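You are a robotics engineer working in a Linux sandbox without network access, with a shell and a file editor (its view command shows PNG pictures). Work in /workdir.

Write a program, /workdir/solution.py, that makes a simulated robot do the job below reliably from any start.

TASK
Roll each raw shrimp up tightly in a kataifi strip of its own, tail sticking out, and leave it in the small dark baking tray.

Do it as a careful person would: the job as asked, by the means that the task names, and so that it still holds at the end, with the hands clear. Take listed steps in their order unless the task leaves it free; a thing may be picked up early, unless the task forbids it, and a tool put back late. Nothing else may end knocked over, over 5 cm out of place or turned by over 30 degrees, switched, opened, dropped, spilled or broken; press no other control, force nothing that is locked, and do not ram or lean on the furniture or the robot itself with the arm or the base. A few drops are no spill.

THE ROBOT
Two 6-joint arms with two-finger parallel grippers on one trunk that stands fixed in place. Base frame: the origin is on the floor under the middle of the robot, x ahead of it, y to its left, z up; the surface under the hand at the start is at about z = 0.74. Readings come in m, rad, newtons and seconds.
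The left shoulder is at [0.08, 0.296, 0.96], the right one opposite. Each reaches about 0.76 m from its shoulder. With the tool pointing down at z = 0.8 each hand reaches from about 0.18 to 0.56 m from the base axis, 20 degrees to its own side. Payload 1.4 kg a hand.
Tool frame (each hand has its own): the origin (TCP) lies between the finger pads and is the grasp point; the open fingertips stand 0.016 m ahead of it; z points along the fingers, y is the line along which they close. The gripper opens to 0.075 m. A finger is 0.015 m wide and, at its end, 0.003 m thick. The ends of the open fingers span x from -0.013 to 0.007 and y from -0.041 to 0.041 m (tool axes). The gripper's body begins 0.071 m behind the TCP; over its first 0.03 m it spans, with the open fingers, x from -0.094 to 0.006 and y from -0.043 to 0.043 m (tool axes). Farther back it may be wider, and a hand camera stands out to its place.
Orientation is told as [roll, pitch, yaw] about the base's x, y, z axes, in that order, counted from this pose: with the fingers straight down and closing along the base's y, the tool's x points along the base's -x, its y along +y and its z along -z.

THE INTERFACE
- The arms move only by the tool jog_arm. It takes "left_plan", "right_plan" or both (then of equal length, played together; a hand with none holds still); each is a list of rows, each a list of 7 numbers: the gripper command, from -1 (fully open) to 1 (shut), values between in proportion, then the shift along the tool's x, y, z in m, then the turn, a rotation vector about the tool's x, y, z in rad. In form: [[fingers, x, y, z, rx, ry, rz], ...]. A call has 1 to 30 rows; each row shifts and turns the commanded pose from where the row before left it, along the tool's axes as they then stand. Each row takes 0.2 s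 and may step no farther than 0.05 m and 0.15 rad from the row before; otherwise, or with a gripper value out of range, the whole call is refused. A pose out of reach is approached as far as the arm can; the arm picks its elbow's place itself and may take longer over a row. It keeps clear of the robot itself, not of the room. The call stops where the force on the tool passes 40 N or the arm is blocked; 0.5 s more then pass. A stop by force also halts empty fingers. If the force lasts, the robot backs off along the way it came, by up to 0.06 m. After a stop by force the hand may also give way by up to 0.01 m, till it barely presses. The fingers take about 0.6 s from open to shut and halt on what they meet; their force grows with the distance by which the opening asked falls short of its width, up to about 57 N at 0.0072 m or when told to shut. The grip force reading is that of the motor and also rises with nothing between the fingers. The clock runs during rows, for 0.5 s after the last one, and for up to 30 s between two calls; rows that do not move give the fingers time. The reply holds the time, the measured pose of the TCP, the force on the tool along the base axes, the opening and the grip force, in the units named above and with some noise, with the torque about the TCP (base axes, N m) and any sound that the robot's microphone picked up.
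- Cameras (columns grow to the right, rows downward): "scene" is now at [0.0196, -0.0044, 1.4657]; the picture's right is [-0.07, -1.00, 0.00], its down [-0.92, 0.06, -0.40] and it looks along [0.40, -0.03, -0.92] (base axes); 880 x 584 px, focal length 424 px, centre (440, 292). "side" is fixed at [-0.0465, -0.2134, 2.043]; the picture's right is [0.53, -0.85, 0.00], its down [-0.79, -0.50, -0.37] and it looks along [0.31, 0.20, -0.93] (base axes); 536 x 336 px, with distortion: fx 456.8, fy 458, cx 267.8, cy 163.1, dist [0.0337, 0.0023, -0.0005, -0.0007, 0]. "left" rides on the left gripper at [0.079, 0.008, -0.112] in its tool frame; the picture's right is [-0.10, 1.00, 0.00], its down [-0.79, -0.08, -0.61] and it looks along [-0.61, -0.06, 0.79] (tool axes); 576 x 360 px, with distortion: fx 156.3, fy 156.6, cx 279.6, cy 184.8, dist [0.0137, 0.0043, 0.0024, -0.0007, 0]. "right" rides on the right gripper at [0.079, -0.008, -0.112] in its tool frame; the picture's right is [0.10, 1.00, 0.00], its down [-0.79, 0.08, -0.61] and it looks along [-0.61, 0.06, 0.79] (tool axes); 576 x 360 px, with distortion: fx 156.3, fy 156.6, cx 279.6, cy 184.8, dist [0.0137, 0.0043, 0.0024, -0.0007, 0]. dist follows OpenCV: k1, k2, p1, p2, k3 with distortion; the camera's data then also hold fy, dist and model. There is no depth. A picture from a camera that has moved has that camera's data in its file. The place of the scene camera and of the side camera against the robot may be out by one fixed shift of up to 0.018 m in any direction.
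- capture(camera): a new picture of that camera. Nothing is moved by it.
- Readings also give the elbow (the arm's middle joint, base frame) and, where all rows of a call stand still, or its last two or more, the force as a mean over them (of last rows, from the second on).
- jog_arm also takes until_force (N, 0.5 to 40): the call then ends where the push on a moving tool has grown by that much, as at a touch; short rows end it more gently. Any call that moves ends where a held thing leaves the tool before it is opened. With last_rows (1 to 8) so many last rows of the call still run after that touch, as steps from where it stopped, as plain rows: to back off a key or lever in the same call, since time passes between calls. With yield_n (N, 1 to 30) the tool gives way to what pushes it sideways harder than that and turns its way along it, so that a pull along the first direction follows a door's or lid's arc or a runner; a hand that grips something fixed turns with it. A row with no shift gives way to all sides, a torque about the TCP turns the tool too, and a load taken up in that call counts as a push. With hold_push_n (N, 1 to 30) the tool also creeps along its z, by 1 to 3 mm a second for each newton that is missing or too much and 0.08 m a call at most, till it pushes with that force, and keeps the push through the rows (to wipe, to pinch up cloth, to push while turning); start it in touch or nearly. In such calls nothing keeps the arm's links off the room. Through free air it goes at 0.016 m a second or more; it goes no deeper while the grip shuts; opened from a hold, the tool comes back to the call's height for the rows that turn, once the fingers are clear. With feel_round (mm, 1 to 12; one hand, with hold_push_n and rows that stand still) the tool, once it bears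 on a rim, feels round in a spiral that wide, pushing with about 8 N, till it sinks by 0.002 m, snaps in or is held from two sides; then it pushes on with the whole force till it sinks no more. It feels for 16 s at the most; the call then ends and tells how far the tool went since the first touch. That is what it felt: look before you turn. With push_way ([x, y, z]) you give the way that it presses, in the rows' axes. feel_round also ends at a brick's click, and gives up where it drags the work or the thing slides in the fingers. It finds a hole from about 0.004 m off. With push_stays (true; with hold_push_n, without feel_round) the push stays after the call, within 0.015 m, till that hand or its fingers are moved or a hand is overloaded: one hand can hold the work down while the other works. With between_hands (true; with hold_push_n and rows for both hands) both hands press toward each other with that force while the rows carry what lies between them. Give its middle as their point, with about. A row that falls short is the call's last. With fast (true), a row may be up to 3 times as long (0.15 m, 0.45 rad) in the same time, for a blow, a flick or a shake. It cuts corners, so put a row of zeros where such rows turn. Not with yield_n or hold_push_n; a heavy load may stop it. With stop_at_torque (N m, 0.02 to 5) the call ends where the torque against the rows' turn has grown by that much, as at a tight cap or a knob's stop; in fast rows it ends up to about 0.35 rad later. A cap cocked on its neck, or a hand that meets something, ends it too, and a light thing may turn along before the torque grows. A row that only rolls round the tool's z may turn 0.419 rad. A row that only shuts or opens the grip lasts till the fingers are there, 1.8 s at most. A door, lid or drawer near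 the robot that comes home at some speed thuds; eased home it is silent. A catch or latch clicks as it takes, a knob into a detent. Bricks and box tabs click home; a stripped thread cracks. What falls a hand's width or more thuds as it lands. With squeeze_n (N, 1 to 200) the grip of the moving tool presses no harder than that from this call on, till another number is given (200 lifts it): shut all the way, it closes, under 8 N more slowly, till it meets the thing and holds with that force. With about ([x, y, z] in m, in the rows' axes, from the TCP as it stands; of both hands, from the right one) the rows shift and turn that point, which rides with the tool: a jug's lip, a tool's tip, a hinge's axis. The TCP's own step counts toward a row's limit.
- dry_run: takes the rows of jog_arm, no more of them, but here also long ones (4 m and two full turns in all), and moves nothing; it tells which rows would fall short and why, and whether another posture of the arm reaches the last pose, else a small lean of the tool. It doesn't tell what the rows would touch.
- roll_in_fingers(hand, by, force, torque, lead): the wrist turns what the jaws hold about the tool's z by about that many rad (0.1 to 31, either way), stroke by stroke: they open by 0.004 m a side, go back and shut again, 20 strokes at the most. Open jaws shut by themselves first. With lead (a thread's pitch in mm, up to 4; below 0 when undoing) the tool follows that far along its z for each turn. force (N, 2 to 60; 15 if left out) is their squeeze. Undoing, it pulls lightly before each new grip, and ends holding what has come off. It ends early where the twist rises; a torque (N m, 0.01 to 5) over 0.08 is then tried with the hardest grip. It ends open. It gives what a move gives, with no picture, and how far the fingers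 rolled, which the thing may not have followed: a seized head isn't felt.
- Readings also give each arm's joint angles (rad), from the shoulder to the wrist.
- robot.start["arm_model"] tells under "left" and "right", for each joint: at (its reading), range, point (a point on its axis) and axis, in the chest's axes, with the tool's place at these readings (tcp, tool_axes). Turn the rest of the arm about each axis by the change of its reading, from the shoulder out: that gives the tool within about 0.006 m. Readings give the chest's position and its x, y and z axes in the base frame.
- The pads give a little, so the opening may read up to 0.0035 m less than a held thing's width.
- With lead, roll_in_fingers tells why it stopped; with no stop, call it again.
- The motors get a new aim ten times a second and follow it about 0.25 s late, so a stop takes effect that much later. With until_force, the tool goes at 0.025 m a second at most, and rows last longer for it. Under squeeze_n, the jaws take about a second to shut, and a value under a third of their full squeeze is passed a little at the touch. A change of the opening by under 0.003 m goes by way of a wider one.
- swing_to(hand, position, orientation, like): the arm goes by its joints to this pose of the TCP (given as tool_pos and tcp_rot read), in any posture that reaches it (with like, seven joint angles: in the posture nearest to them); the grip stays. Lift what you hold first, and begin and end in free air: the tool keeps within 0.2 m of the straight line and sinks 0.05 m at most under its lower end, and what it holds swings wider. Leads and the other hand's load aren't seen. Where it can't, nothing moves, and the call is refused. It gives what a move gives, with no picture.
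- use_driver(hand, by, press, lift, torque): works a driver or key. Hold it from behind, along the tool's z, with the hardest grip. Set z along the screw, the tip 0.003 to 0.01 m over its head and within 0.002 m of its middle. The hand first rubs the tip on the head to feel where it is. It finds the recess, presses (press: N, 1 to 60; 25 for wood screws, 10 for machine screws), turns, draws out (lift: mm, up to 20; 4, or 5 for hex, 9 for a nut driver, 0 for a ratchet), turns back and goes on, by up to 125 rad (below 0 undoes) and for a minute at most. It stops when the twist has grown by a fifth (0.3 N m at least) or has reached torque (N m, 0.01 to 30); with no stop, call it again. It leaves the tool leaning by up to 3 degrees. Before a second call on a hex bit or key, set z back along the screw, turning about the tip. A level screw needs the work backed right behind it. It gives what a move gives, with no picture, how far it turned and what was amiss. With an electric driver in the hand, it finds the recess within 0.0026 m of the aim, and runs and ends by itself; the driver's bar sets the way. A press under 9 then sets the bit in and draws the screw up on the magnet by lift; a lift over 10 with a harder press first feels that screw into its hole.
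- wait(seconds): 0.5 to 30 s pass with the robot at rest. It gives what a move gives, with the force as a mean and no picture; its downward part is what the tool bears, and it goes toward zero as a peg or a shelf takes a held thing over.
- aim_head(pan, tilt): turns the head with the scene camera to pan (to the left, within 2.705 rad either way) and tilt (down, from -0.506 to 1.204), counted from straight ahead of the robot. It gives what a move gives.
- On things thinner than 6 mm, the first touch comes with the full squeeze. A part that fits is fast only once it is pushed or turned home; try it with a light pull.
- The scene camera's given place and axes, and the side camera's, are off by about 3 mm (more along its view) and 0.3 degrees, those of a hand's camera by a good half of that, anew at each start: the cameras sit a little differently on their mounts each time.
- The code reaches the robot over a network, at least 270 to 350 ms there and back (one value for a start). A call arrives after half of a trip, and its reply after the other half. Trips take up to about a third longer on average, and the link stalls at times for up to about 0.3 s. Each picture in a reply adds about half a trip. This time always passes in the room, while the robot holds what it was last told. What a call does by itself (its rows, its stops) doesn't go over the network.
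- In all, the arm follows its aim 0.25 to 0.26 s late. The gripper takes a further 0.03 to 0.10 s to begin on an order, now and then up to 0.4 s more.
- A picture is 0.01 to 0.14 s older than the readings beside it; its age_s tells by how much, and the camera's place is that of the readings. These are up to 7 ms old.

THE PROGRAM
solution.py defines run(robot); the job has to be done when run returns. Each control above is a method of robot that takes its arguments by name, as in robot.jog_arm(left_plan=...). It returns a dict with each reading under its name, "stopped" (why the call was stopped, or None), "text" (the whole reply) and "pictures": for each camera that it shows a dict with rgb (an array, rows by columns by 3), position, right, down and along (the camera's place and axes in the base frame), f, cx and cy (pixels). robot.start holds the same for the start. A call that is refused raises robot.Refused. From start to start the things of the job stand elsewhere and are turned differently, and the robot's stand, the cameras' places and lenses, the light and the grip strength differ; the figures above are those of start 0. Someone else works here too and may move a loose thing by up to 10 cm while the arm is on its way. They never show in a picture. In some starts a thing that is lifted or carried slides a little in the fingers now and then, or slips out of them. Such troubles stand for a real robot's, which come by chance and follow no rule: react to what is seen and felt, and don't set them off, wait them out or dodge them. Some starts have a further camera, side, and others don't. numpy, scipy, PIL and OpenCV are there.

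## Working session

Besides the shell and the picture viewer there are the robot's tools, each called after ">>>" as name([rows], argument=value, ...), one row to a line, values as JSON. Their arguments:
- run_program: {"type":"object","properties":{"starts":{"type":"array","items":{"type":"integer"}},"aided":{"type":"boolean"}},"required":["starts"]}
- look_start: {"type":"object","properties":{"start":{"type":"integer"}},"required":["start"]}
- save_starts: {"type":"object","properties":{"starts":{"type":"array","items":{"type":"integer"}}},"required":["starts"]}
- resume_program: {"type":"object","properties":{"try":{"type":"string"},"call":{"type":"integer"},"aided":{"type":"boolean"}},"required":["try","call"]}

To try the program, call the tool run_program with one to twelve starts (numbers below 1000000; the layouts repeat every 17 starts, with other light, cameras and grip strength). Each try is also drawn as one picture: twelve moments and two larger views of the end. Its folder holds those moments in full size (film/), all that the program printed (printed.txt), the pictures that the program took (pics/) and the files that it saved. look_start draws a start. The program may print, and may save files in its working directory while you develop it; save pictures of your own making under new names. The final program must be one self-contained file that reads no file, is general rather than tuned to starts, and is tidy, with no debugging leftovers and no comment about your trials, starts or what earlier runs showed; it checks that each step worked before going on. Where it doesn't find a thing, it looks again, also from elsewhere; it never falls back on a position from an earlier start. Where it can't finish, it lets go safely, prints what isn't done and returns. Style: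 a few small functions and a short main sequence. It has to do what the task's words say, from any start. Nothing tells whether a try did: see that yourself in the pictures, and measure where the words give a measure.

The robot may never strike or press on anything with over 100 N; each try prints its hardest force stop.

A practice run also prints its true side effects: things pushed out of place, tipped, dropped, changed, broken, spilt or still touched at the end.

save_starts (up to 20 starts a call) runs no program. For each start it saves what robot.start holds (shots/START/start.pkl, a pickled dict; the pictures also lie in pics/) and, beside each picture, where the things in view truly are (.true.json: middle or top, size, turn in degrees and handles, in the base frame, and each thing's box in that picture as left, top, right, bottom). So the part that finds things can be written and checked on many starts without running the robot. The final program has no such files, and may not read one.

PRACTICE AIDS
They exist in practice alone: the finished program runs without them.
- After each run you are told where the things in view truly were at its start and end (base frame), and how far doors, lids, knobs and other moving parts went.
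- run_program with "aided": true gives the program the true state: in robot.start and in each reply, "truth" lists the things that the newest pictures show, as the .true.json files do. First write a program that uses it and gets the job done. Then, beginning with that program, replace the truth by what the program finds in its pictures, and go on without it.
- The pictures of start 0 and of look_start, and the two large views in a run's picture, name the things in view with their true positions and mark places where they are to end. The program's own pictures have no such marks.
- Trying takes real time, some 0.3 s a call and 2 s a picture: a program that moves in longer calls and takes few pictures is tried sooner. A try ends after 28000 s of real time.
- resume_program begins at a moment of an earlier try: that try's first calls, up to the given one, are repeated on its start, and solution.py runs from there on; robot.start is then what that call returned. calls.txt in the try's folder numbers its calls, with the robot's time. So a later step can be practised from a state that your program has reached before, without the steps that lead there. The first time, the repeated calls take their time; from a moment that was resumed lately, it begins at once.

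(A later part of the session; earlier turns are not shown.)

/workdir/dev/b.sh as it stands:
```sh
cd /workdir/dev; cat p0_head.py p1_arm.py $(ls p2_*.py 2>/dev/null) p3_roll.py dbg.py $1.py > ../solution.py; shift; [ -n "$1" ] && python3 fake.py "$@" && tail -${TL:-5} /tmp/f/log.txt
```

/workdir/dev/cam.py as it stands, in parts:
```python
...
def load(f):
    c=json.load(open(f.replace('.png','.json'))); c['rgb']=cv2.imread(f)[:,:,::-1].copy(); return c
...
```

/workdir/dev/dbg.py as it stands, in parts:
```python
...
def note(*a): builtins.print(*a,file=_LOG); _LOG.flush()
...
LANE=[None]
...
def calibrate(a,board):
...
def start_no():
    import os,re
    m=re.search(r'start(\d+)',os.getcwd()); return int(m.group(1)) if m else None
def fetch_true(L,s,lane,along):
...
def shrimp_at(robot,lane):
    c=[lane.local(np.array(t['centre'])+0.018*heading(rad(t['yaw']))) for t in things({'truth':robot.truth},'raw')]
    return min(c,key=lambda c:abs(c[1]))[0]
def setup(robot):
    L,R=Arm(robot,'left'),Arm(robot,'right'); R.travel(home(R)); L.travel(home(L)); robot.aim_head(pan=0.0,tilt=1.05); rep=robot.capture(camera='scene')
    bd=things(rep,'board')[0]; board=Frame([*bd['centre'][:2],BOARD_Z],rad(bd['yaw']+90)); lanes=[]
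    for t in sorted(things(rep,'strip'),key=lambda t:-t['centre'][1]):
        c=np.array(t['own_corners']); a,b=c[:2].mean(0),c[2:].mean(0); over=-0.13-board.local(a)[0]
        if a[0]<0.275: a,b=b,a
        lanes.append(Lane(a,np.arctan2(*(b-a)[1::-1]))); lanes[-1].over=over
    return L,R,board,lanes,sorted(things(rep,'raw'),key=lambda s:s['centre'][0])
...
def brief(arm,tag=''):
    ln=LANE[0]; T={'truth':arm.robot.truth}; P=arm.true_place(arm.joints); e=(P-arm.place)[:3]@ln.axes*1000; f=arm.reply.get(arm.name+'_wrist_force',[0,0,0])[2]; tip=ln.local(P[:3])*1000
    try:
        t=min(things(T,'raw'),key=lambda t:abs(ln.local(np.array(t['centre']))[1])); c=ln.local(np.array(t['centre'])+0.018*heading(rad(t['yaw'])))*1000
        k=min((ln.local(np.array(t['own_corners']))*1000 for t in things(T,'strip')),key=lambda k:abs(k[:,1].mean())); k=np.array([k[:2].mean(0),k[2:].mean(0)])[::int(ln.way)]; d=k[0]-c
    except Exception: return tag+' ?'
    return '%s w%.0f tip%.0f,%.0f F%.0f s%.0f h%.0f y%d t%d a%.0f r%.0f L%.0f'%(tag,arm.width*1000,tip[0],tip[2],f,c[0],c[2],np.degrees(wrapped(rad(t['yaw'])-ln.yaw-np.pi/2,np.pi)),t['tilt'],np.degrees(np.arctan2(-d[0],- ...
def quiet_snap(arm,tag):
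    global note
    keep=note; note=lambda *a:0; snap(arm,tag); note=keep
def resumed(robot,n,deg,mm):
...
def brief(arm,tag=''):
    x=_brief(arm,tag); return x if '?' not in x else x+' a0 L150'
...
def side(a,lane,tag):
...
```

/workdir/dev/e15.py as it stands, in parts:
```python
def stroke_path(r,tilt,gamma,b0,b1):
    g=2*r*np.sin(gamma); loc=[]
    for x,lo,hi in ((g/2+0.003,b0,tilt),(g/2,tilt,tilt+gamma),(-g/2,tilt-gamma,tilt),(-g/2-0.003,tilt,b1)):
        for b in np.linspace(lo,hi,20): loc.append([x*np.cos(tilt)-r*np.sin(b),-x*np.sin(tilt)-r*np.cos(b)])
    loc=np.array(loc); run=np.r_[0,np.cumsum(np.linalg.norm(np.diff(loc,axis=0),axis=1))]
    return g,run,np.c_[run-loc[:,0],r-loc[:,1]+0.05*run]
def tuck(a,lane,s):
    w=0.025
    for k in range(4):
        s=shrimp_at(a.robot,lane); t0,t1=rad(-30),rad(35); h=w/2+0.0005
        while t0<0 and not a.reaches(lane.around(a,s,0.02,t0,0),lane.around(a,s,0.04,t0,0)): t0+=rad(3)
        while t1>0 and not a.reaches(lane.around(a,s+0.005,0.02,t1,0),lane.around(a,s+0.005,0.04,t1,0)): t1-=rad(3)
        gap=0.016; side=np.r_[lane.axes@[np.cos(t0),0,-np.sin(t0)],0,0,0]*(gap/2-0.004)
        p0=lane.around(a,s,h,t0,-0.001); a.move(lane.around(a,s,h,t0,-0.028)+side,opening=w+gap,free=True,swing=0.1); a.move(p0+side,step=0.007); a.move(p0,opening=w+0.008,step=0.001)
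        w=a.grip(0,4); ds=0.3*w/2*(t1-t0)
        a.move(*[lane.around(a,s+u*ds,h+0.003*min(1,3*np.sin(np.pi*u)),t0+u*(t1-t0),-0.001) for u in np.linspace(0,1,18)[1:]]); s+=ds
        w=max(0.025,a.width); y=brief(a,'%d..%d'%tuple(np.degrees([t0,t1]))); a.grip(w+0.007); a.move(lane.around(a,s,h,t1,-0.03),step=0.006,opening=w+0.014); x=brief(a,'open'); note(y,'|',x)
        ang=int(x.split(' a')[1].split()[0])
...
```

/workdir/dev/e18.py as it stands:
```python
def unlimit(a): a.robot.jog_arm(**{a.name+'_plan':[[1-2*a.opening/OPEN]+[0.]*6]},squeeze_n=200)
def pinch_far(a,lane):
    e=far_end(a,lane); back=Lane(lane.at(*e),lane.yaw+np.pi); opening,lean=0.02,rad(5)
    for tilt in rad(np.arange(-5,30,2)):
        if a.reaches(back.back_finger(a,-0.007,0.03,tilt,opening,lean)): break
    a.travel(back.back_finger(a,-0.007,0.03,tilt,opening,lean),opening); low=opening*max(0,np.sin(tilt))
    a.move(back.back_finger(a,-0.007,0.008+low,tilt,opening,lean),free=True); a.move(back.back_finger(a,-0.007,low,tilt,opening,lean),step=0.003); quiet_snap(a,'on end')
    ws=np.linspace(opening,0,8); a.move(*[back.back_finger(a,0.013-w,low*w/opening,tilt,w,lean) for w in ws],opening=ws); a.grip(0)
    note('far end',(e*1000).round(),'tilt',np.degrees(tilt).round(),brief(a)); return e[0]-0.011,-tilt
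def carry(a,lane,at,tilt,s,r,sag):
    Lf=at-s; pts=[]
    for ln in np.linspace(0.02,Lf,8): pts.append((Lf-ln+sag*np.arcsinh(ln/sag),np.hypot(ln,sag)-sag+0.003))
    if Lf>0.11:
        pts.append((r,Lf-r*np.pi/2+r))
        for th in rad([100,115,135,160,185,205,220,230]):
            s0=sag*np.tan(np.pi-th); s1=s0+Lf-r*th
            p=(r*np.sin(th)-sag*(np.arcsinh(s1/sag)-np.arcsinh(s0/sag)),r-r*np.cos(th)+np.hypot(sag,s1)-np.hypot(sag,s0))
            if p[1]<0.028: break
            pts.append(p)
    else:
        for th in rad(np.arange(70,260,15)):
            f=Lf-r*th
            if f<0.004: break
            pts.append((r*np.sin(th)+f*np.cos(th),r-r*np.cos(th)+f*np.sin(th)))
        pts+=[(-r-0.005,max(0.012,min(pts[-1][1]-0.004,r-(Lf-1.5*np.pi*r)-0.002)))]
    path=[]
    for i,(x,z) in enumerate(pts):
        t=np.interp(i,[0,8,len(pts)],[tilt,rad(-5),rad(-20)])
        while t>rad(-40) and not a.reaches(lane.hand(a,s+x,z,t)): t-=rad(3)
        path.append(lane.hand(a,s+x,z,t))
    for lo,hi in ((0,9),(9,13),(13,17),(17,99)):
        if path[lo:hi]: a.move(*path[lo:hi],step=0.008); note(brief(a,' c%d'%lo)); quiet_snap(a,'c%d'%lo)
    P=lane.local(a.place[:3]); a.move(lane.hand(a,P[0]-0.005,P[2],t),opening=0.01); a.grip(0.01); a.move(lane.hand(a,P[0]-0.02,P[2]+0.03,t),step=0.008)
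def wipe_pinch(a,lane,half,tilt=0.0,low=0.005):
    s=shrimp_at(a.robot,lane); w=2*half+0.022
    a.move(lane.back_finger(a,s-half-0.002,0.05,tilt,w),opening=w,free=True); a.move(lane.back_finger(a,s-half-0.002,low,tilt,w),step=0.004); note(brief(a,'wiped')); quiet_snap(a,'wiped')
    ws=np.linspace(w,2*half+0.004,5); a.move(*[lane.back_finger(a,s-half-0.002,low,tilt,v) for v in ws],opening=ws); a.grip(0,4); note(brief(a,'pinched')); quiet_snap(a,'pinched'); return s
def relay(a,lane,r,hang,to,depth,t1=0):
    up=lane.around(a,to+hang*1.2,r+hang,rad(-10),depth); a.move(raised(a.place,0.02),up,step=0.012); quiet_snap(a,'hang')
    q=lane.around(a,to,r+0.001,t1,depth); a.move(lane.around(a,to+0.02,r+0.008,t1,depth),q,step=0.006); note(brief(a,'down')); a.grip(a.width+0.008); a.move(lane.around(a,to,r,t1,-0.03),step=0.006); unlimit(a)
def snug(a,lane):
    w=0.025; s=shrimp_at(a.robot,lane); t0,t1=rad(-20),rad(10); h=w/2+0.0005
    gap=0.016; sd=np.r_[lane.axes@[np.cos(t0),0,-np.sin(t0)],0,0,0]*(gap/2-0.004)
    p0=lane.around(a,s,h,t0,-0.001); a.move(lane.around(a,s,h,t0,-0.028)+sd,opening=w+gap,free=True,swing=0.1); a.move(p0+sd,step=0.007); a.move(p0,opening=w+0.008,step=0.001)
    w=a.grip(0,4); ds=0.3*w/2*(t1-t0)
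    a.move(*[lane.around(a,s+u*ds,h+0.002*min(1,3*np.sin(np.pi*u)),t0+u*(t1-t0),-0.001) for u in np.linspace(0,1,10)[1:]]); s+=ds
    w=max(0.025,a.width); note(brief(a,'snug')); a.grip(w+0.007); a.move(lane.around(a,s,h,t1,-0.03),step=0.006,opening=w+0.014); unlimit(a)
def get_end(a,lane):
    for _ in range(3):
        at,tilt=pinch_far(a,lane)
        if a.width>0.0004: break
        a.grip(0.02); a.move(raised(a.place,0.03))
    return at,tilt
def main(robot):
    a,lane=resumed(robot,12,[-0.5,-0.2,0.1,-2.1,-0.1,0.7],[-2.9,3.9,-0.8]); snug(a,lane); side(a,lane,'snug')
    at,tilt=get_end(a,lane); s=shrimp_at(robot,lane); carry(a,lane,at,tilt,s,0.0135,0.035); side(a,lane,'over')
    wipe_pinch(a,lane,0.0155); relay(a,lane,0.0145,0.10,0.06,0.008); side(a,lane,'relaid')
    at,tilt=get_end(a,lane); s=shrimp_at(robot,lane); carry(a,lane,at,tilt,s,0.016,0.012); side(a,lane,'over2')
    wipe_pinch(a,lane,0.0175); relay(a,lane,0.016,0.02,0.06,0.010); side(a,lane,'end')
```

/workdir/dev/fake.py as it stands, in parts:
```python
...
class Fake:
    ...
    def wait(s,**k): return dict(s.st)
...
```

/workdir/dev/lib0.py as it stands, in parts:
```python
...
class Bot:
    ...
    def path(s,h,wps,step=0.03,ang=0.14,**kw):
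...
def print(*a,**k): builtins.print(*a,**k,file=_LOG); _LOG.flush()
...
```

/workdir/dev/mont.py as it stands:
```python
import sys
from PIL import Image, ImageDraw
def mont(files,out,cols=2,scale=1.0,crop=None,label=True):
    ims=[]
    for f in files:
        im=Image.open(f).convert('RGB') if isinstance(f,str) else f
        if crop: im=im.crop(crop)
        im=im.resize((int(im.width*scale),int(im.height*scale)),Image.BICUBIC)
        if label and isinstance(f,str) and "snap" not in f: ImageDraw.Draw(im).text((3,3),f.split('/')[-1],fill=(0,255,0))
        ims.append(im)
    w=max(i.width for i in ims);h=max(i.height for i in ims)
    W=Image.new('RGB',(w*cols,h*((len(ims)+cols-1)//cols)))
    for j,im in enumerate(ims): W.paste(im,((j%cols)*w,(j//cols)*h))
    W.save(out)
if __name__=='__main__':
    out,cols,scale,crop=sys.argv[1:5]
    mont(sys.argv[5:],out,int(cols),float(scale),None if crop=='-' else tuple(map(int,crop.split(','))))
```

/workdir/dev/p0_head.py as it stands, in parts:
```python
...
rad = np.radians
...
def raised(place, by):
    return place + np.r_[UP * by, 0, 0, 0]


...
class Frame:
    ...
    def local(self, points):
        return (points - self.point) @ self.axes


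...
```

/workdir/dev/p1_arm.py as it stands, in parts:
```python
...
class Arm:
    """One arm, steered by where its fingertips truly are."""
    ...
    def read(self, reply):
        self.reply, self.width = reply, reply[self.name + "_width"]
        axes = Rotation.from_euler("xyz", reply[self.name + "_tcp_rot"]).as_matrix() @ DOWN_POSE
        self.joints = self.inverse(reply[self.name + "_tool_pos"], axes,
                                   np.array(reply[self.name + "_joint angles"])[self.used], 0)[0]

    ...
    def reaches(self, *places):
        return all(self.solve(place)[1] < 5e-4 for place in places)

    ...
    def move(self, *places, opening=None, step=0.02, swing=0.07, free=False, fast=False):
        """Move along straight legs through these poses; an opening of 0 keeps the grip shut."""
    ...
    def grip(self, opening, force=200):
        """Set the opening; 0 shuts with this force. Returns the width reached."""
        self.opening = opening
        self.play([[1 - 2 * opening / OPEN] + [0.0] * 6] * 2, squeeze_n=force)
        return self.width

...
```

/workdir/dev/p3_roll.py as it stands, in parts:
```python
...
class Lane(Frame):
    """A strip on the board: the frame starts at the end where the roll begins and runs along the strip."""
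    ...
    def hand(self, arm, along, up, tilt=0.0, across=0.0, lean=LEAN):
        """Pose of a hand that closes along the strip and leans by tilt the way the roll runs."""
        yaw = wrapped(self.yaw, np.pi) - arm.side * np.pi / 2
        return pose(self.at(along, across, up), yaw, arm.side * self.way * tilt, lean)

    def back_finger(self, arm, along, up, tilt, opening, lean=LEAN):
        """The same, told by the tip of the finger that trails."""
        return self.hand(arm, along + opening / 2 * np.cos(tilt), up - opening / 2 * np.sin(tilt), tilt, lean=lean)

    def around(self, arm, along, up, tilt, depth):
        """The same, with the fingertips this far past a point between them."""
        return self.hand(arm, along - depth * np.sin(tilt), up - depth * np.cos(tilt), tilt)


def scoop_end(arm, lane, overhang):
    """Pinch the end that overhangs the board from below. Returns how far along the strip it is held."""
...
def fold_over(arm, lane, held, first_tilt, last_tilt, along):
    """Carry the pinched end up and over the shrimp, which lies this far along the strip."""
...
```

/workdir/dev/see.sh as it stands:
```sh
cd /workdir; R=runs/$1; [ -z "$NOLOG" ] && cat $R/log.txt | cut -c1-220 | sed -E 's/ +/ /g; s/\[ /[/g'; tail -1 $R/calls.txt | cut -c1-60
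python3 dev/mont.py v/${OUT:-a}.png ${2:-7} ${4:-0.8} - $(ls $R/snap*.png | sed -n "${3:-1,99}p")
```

View /workdir/v/a.png

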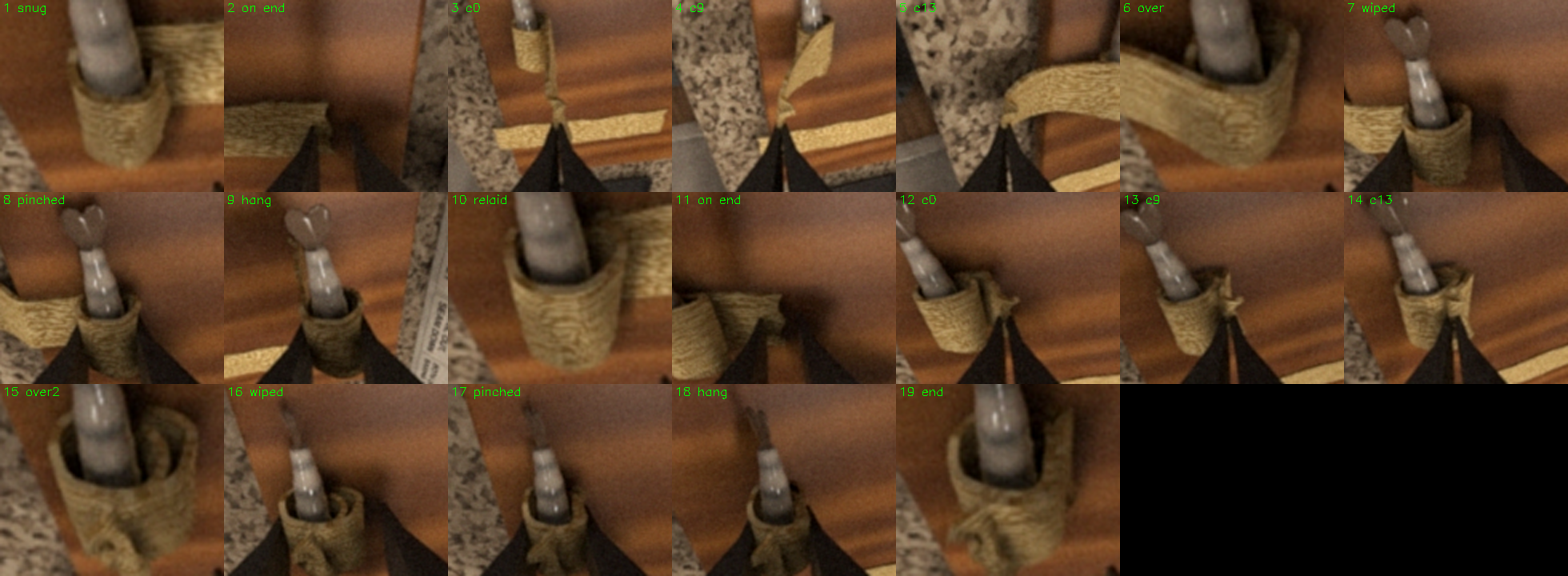

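```bash
cd /workdir; python3 - <<'EOF'
s=open('dev/e18.py').read(); s=s[:s.index('def main')]
s=s.replace("ws=np.linspace(opening,0,8); a.move(*[back.back_finger(a,0.013-w,low*w/opening,tilt,w,lean) for w in ws],opening=ws); a.grip(0)","ws=np.linspace(opening,0.0012,7); a.move(*[back.back_finger(a,0.013-w,low*w/opening,tilt,w,lean) for w in ws],opening=ws); quiet_snap(a,'shut'); note('grip',a.reply[a.name+'_grip_force'],a.width)")
s=s.replace("if a.width>0.0004: break","break").replace("if Lf>0.11:","if Lf>0.08:")
s+='''def stroke_path(r,tilt,gamma,b0,b1):
    g=2*r*np.sin(gamma); loc=[]
    for x,lo,hi in ((g/2+0.003,b0,tilt),(g/2,tilt,tilt+gamma),(-g/2,tilt-gamma,tilt),(-g/2-0.003,tilt,b1)):
        for b in np.linspace(lo,hi,20): loc.append([x*np.cos(tilt)-r*np.sin(b),-x*np.sin(tilt)-r*np.cos(b)])
    loc=np.array(loc); run=np.r_[0,np.cumsum(np.linalg.norm(np.diff(loc,axis=0),axis=1))]
    return g,run,np.c_[run-loc[:,0],r-loc[:,1]+0.05*run]
def stroke(a,lane,r):
    tilt=rad(-15); s=shrimp_at(a.robot,lane); g,run,p=stroke_path(r,tilt,rad(40),rad(-108),rad(8))
    d=np.r_[0,np.cumsum(np.linalg.norm(np.diff(p,axis=0),axis=1))]; u=np.linspace(0,1,25); p=np.c_[np.interp(u*d[-1],d,p[:,0]),np.interp(u*d[-1],d,p[:,1])]; path=[lane.hand(a,s+x,z,tilt) for x,z in p]
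    a.move(lane.hand(a,s+p[0,0]-0.008,0.042,tilt),opening=g,free=True); a.move(lane.hand(a,s+p[0,0]-0.006,p[0,1]+0.002,tilt),free=True,step=0.008)
    for k in range(0,25,5): a.move(*path[k:k+5],step=0.05); note(brief(a,' st%d'%k))
    quiet_snap(a,'stroked'); a.move(raised(a.place,0.02),step=0.004); a.robot.wait(seconds=2); note(brief(a,'rest'))
def main(robot):
    a,lane=resumed(robot,12,[-0.5,-0.2,0.1,-2.1,-0.1,0.7],[-2.9,3.9,-0.8]); snug(a,lane); stroke(a,lane,0.013); side(a,lane,'rest')
    at,tilt=get_end(a,lane); s=shrimp_at(robot,lane); carry(a,lane,at,tilt,s,0.0155,0.025); side(a,lane,'over')
    wipe_pinch(a,lane,0.0165); relay(a,lane,0.016,0.035,0.06,0.010); side(a,lane,'end')
'''
open('dev/e19.py','w').write(s)
EOF
sh dev/b.sh e19
cat > dev/reach3.py <<'EOF'
import pickle,sys
g={}; exec(open('/workdir/dev/p0_head.py').read()+open('/workdir/dev/p1_arm.py').read()+open('/workdir/dev/p3_roll.py').read(),g); globals().update(g)
class R: start=pickle.load(open('/workdir/shots/12/start.pkl','rb'))
a=Arm(R,'right'); print(np.degrees(a.limits).round(), a.pivots[0])
print('max x of a tip at board level; rows y, columns (tilt, lean)')
cols=[(5,5),(0,5),(0,15),(0,25),(-8,5),(-8,15),(-15,10),(-15,25),(20,10),(20,25)]; print(cols)
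for y in np.arange(0.12,-0.35,-0.04):
    out=[]
    for t,l in cols:
        xs=[x for x in np.arange(0.2,0.66,0.01) if a.reaches(Lane([x,y],0).hand(a,0,0,rad(t),lean=rad(l)))]
        out.append('%2.0f-%2.0f'%(min(xs)*100,max(xs)*100) if xs else '  -  ')
    print('%5.2f'%y,' '.join(out))
EOF
python3 dev/reach3.py
```

```text
[[-148.  173.]
 [ -88.  118.]
 [   2.  175.]
 [ -88.   88.]
 [   2.  178.]
 [-118.  118.]] [ 0.0599 -0.3     0.9192]
max x of a tip at board level; rows y, columns (tilt, lean)
[(5, 5), (0, 5), (0, 15), (0, 25), (-8, 5), (-8, 15), (-15, 10), (-15, 25), (20, 10), (20, 25)]
 0.12 20-33 20-35 20-41 20-46 20-39 20-44 20-45 20-52 20-29 20-37
 0.08 20-38 20-40 20-45 20-49 20-44 20-48 20-50 20-55 20-34 20-40
 0.04 20-42 20-44 20-48 20-51 20-48 20-52 20-53 20-58 20-38 20-43
-0.00 20-45 20-48 20-51 20-53 20-51 20-54 20-56 20-60 20-40 20-45
-0.04 20-48 20-50 20-53 20-55 20-54 20-57 20-59 20-62 20-42 20-47
-0.08 20-50 20-53 20-55 20-56 20-56 20-58 20-61 20-63 20-44 20-48
-0.12 20-52 20-54 20-56 20-57 20-58 20-60 20-62 20-64 20-45 20-48
-0.16 20-54 20-56 20-57 20-58 20-60 20-61 20-63 23-65 20-46 20-48
-0.20 20-55 20-57 20-58 20-58 20-61 20-62 20-64 25-65 20-47 20-48
-0.24 20-56 20-58 20-58 20-58 20-61 21-62 23-65 25-65 20-47 20-48
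-0.28 20-56 20-58 20-58 20-58 21-62 21-62 25-65 24-65 20-47 20-47
-0.32 20-56 20-58 20-58 23-58 21-62 20-62 25-65 27-64 20-47 20-46
```

>>> resume_program(try="015_start12", call=42, aided=true)

```text
start 12: the program ran to its end; ended at 199 s after 59 calls; force stops 0; side effects: none; picture: runs/027_start12/film.png
truly, at the start (base frame, m): small dark baking tray top [0.44, -0.185, 0.744], turned -90.0 degrees; buttered kataifi strip middle [0.413, 0.173, 0.763], its own corners [[0.298, 0.193, 0.761], [0.297, 0.153, 0.761], [0.528, 0.155, 0.763], [0.529, 0.191, 0.763]], 100% lying open; buttered kataifi strip middle [0.412, 0.043, 0.763], its own corners [[0.296, 0.063, 0.761], [0.298, 0.026, 0.761], [0.525, 0.023, 0.763], [0.528, 0.062, 0.763]], 100% lying open; straightened raw shrimp middle [0.524, 0.391, 0.75], turned -124.0 degrees; straightened raw shrimp middle [0.39, 0.378, 0.755], turned -96.0 degrees; blue shrimp dish middle [0.356, 0.381, 0.746], turned -92.0 degrees; pastry board middle [0.443, 0.108, 0.751], turned -91.0 degrees; small dark baking tray middle [0.44, -0.185, 0.747], turned -90.0 degrees; recipe leaflet middle [0.704, 0.091, 0.873], turned -90.0 degrees
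truly, at the end (base frame, m): small dark baking tray top [0.44, -0.185, 0.744], turned -90.0 degrees; buttered kataifi strip middle [0.342, 0.176, 0.776], its own corners [[0.347, 0.186, 0.768], [0.352, 0.147, 0.774], [0.375, 0.164, 0.77], [0.369, 0.199, 0.763]], 33% lying open; buttered kataifi strip middle [0.412, 0.043, 0.763], its own corners [[0.296, 0.063, 0.761], [0.298, 0.026, 0.761], [0.525, 0.023, 0.763], [0.528, 0.062, 0.763]], 100% lying open; straightened raw shrimp middle [0.524, 0.391, 0.75], turned -124.0 degrees; straightened raw shrimp middle [0.341, 0.198, 0.777], turned -97.0 degrees; pastry board middle [0.443, 0.108, 0.751], turned -91.0 degrees; blue shrimp dish middle [0.356, 0.381, 0.746], turned -92.0 degrees; small dark baking tray middle [0.44, -0.185, 0.747], turned -90.0 degrees; recipe leaflet middle [0.704, 0.091, 0.873], turned -90.0 degrees
```

```bash
cd /workdir; sh dev/see.sh 027_start12 7 1,99 0.8
```

```text
resumed [0.2975 0.173 0.761 ] [0.2 0.5 -0.1 -0.3 -0.1 0.4] w12 tip69,60 F-0 s65 h13 y4 t1 a270 r24 L166
snug w25 tip69,13 F1 s70 h16 y3 t23 a321 r15 L160
 st0 w17 tip52,16 F-1 s76 h14 y4 t30 a322 r15 L154
 st5 w17 tip69,24 F4 s88 h15 y4 t71 a16 r12 L143
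 st10 w17 tip92,26 F4 s101 h15 y2 t115 a76 r12 L130
 st15 w17 tip106,29 F2 s108 h14 y3 t140 a106 r12 L123
 st20 w17 tip129,32 F3 s121 h13 y4 t176 a158 r12 L110
rest w17 tip129,51 F-1 s113 h14 y8 t152 a130 r13 L118
rest w70 tip115,39 F1 s113 h14 y8 t152 a130 r13 L118
grip 36.3 0.0018
far end [231. -1. 1.] tilt -5.0 w2 tip225,3 F6 s113 h14 y8 t152 a130 r13 L118
 c0 w2 tip129,97 F-0 s112 h14 y8 t147 a126 r13 L21
 c9 w2 tip83,80 F0 s109 h14 y8 t135 a111 r13 L-28
 c13 w2 tip61,31 F2 s109 h14 y8 t135 a111 r13 L-51
over w70 tip109,39 F0 s107 h15 y8 t131 a100 r12 L-44
wiped w55 tip113,6 F4 s101 h14 y5 t100 a66 r10 L-40
pinched w29 tip105,5 F3 s106 h14 y2 t95 a61 r10 L-44
down w29 tip67,8 F0 s70 h18 y0 t91 a51 r11 L8
end w69 tip45,40 F0 s41 h15 y-6 t1 a299 r12 L33
101 198.6 s capture
```

View /workdir/v/a.png

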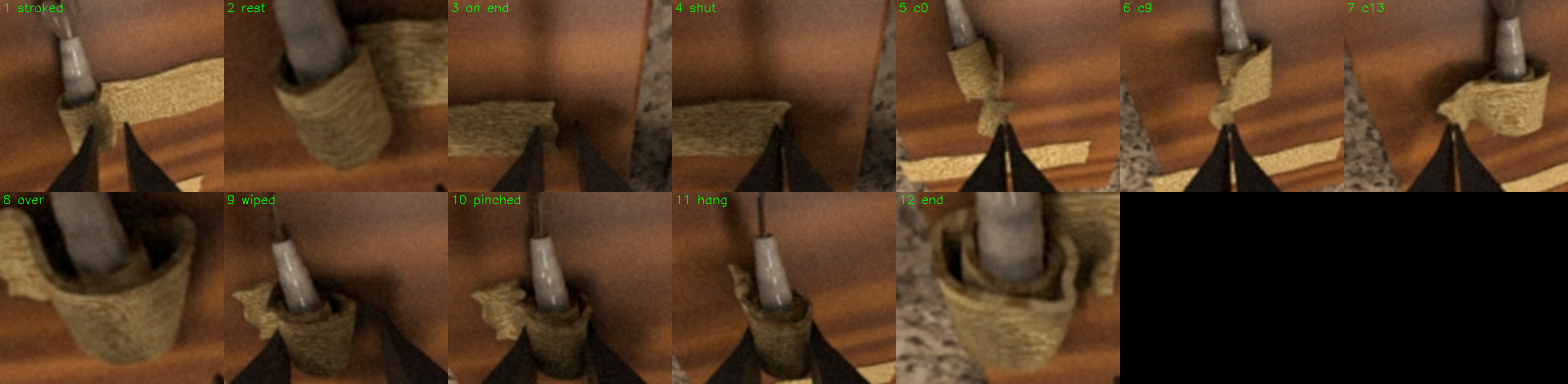

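```bash
cd /workdir; ls runs/027_start12 runs/027_start12/film; python3 -c "
from PIL import Image
im=Image.open('runs/027_start12/film.png'); print(im.size)
"
```

```text
runs/027_start12:
calls.txt
film
film.png
log.txt
pics
printed.txt
snap001.png
snap002.png
snap003.png
snap004.png
snap005.png
snap006.png
snap007.png
snap008.png
snap009.png
snap010.png
snap011.png
snap012.png
solution.py

runs/027_start12/film:
00_83s.png
01_88s.png
02_100s.png
03_106s.png
04_112s.png
05_126s.png
06_133s.png
07_153s.png
08_162s.png
09_174s.png
10_196s.png
11_199s.png
(1280, 1000)
```

View /workdir/runs/027_start12/film.png

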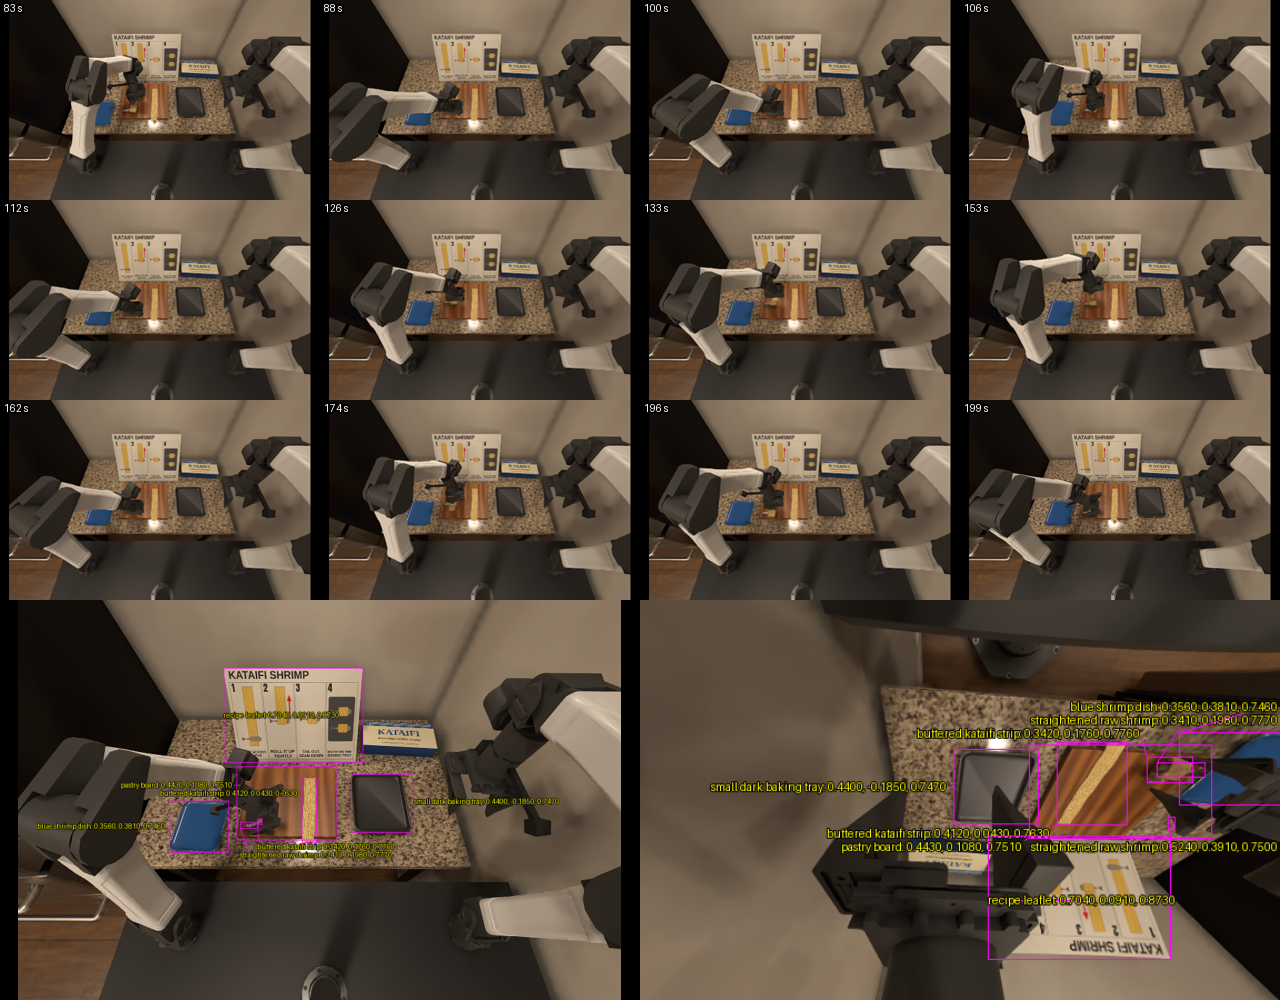

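```bash
cd /workdir; python3 - <<'EOF'
s=open('dev/e19.py').read()
open('dev/dbg.py','a').write(s[:s.index('def pinch_far')])
snug=s[s.index('def snug'):s.index('def get_end')]
new=snug+'''def stroke_path(r,tilt,double,b0,b1):
    gamma=rad(40); g=2*r*np.sin(gamma) if double else 0.056; loc=[]
    legs=((g/2+0.003,b0,tilt),(g/2,tilt,tilt+gamma),(-g/2,tilt-gamma,tilt),(-g/2-0.003,tilt,b1)) if double else ((-g/2,b0,tilt),(-g/2-0.003,tilt,b1))
    for x,lo,hi in legs:
        for b in np.linspace(lo,hi,20): loc.append([x*np.cos(tilt)-r*np.sin(b),-x*np.sin(tilt)-r*np.cos(b)])
    loc=np.array(loc); run=np.r_[0,np.cumsum(np.linalg.norm(np.diff(loc,axis=0),axis=1))]
    return g,run,np.c_[run-loc[:,0],r-loc[:,1]+0.05*run]
def remaining(a): return int(brief(a).split(' L')[1])/1000
def main(robot):
    n=start_no(); double,flick,loss={12:(1,0,18),29:(1,1,8),46:(0,0,12),63:(0,1,4),15:(1,1,14),32:(0,1,8),49:(0,2,2),66:(1,2,6)}.get(n,(1,1,8)); note('variant',n,'double',double,'flick',flick,'loss',loss); loss/=1000
    L,R,board,lanes,shr=setup(robot); a=L; calibrate(a,board); lane=LANE[0]=lanes[0]
    fetch_true(a,shr[0],lane,0.065); s=shrimp_at(robot,lane)
    for k in range(3):
        unlimit(a); held,tilt=scoop_end(a,lane,lane.over); a.grip(0)
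        if a.width>0.0008: break
        a.grip(0.02); a.move(raised(a.place,0.04))
    fold_over(a,lane,held,tilt,rad(20),s); note(brief(a,'folded'))
    ang=int(brief(a).split(' a')[1].split()[0])
    if ang<200 and n: return
    snug(a,lane); tilt=rad(-15); caught=False
    for k in range(9):
        s=shrimp_at(robot,lane); left=remaining(a); r=0.013+0.0022*max(0,0.16-left)/0.09
        final=left<(0.035 if not double else 0.05); dbl=double or k==0
        g,run,p=stroke_path(r,tilt,dbl,rad(-108),rad(8 if dbl else 20))
        d=np.r_[0,np.cumsum(np.linalg.norm(np.diff(p,axis=0),axis=1))]; steps=[[],[0.007,0.011,0.016],[0.008,0.016,0.024]][flick]
        u=np.r_[np.linspace(0,d[-1]-sum(steps),int((d[-1]-sum(steps))/0.004)+1),d[-1]-sum(steps)+np.cumsum(steps)]
        p=np.c_[np.interp(u,d,p[:,0]),np.interp(u,d,p[:,1])]; path=[lane.hand(a,s+x,z,tilt) for x,z in p]
        tipat=lane.local(a.place[:3])[0]
        if not caught or tipat>s+p[0,0]+0.008:
            a.move(raised(a.place,0.045-lane.local(a.place[:3])[2]),step=0.01); robot.wait(seconds=1); s=shrimp_at(robot,lane); path=[lane.hand(a,s+x,z,tilt) for x,z in p]; note('  anew')
            a.move(lane.hand(a,s+p[0,0]-0.008,0.045,tilt),opening=g,free=True); a.move(lane.hand(a,s+p[0,0]-0.006,p[0,1]+0.002,tilt),free=True,step=0.008)
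        elif s+p[0,0]-tipat>0.004: a.move(lane.hand(a,s+p[0,0]-0.001,p[0,1],tilt),opening=g,step=0.004)
        e=s+run[-1]; x,z=s+p[-1,0],p[-1,1]; r+=0.001; ws=[g]*len(path); ahead=[0.0,0.008,0.014][flick]
        if final or not double:
            W=0.056; up=(W-g)/2*np.sin(-tilt); land=e-loss-r+W/2*np.cos(tilt)-(0.006 if dbl else 0)
            hop=[lane.hand(a,x+ahead+(W-g)/2,z+0.010+up,tilt),lane.hand(a,land,z+0.008+up,tilt),lane.hand(a,land,0.008+W/2*0.26,tilt)]; ws+=[W]*3
        else:
            land=e-loss-r-0.003-g/2; hop=[lane.hand(a,x+ahead,z+0.010,tilt),lane.hand(a,land,z+0.008,tilt),lane.hand(a,land,0.008+g/2*0.26,tilt)]; ws+=[g]*3
        a.move(*path,*hop,opening=ws,step=0.2,fast=True); c=brief(a,'')[1:].split(); robot.wait(seconds=1.5); note(k,'from %.0f to %.0f'%(s*1000,e*1000),'|',' '.join(c[1:4]),'|',brief(a,'')); quiet_snap(a,'catch%d'%k); caught=True
        if final or abs(shrimp_at(robot,lane)-e)>0.08: break
    s=shrimp_at(robot,lane); a.move(lane.around(a,s+0.002,r,tilt,0.003),opening=2*r+0.012,step=0.003); a.grip(0,4); note(brief(a,'pinched')); quiet_snap(a,'pinched')
'''
open('dev/e20.py','w').write(new)
EOF
sh dev/b.sh e20 12
```

```text
12 time 238.99999999999997
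  anew
7 from 91 to 143 | tip107,9 F-0 s91 |  w17 tip107,9 F-0 s91 h-7 y-6 t0 a94 r91 L140
  anew
8 from 91 to 143 | tip107,9 F-0 s91 |  w17 tip107,9 F-0 s91 h-7 y-6 t0 a94 r91 L140
pinched w20 tip94,13 F-0 s91 h-7 y-6 t0 a94 r91 L140
```

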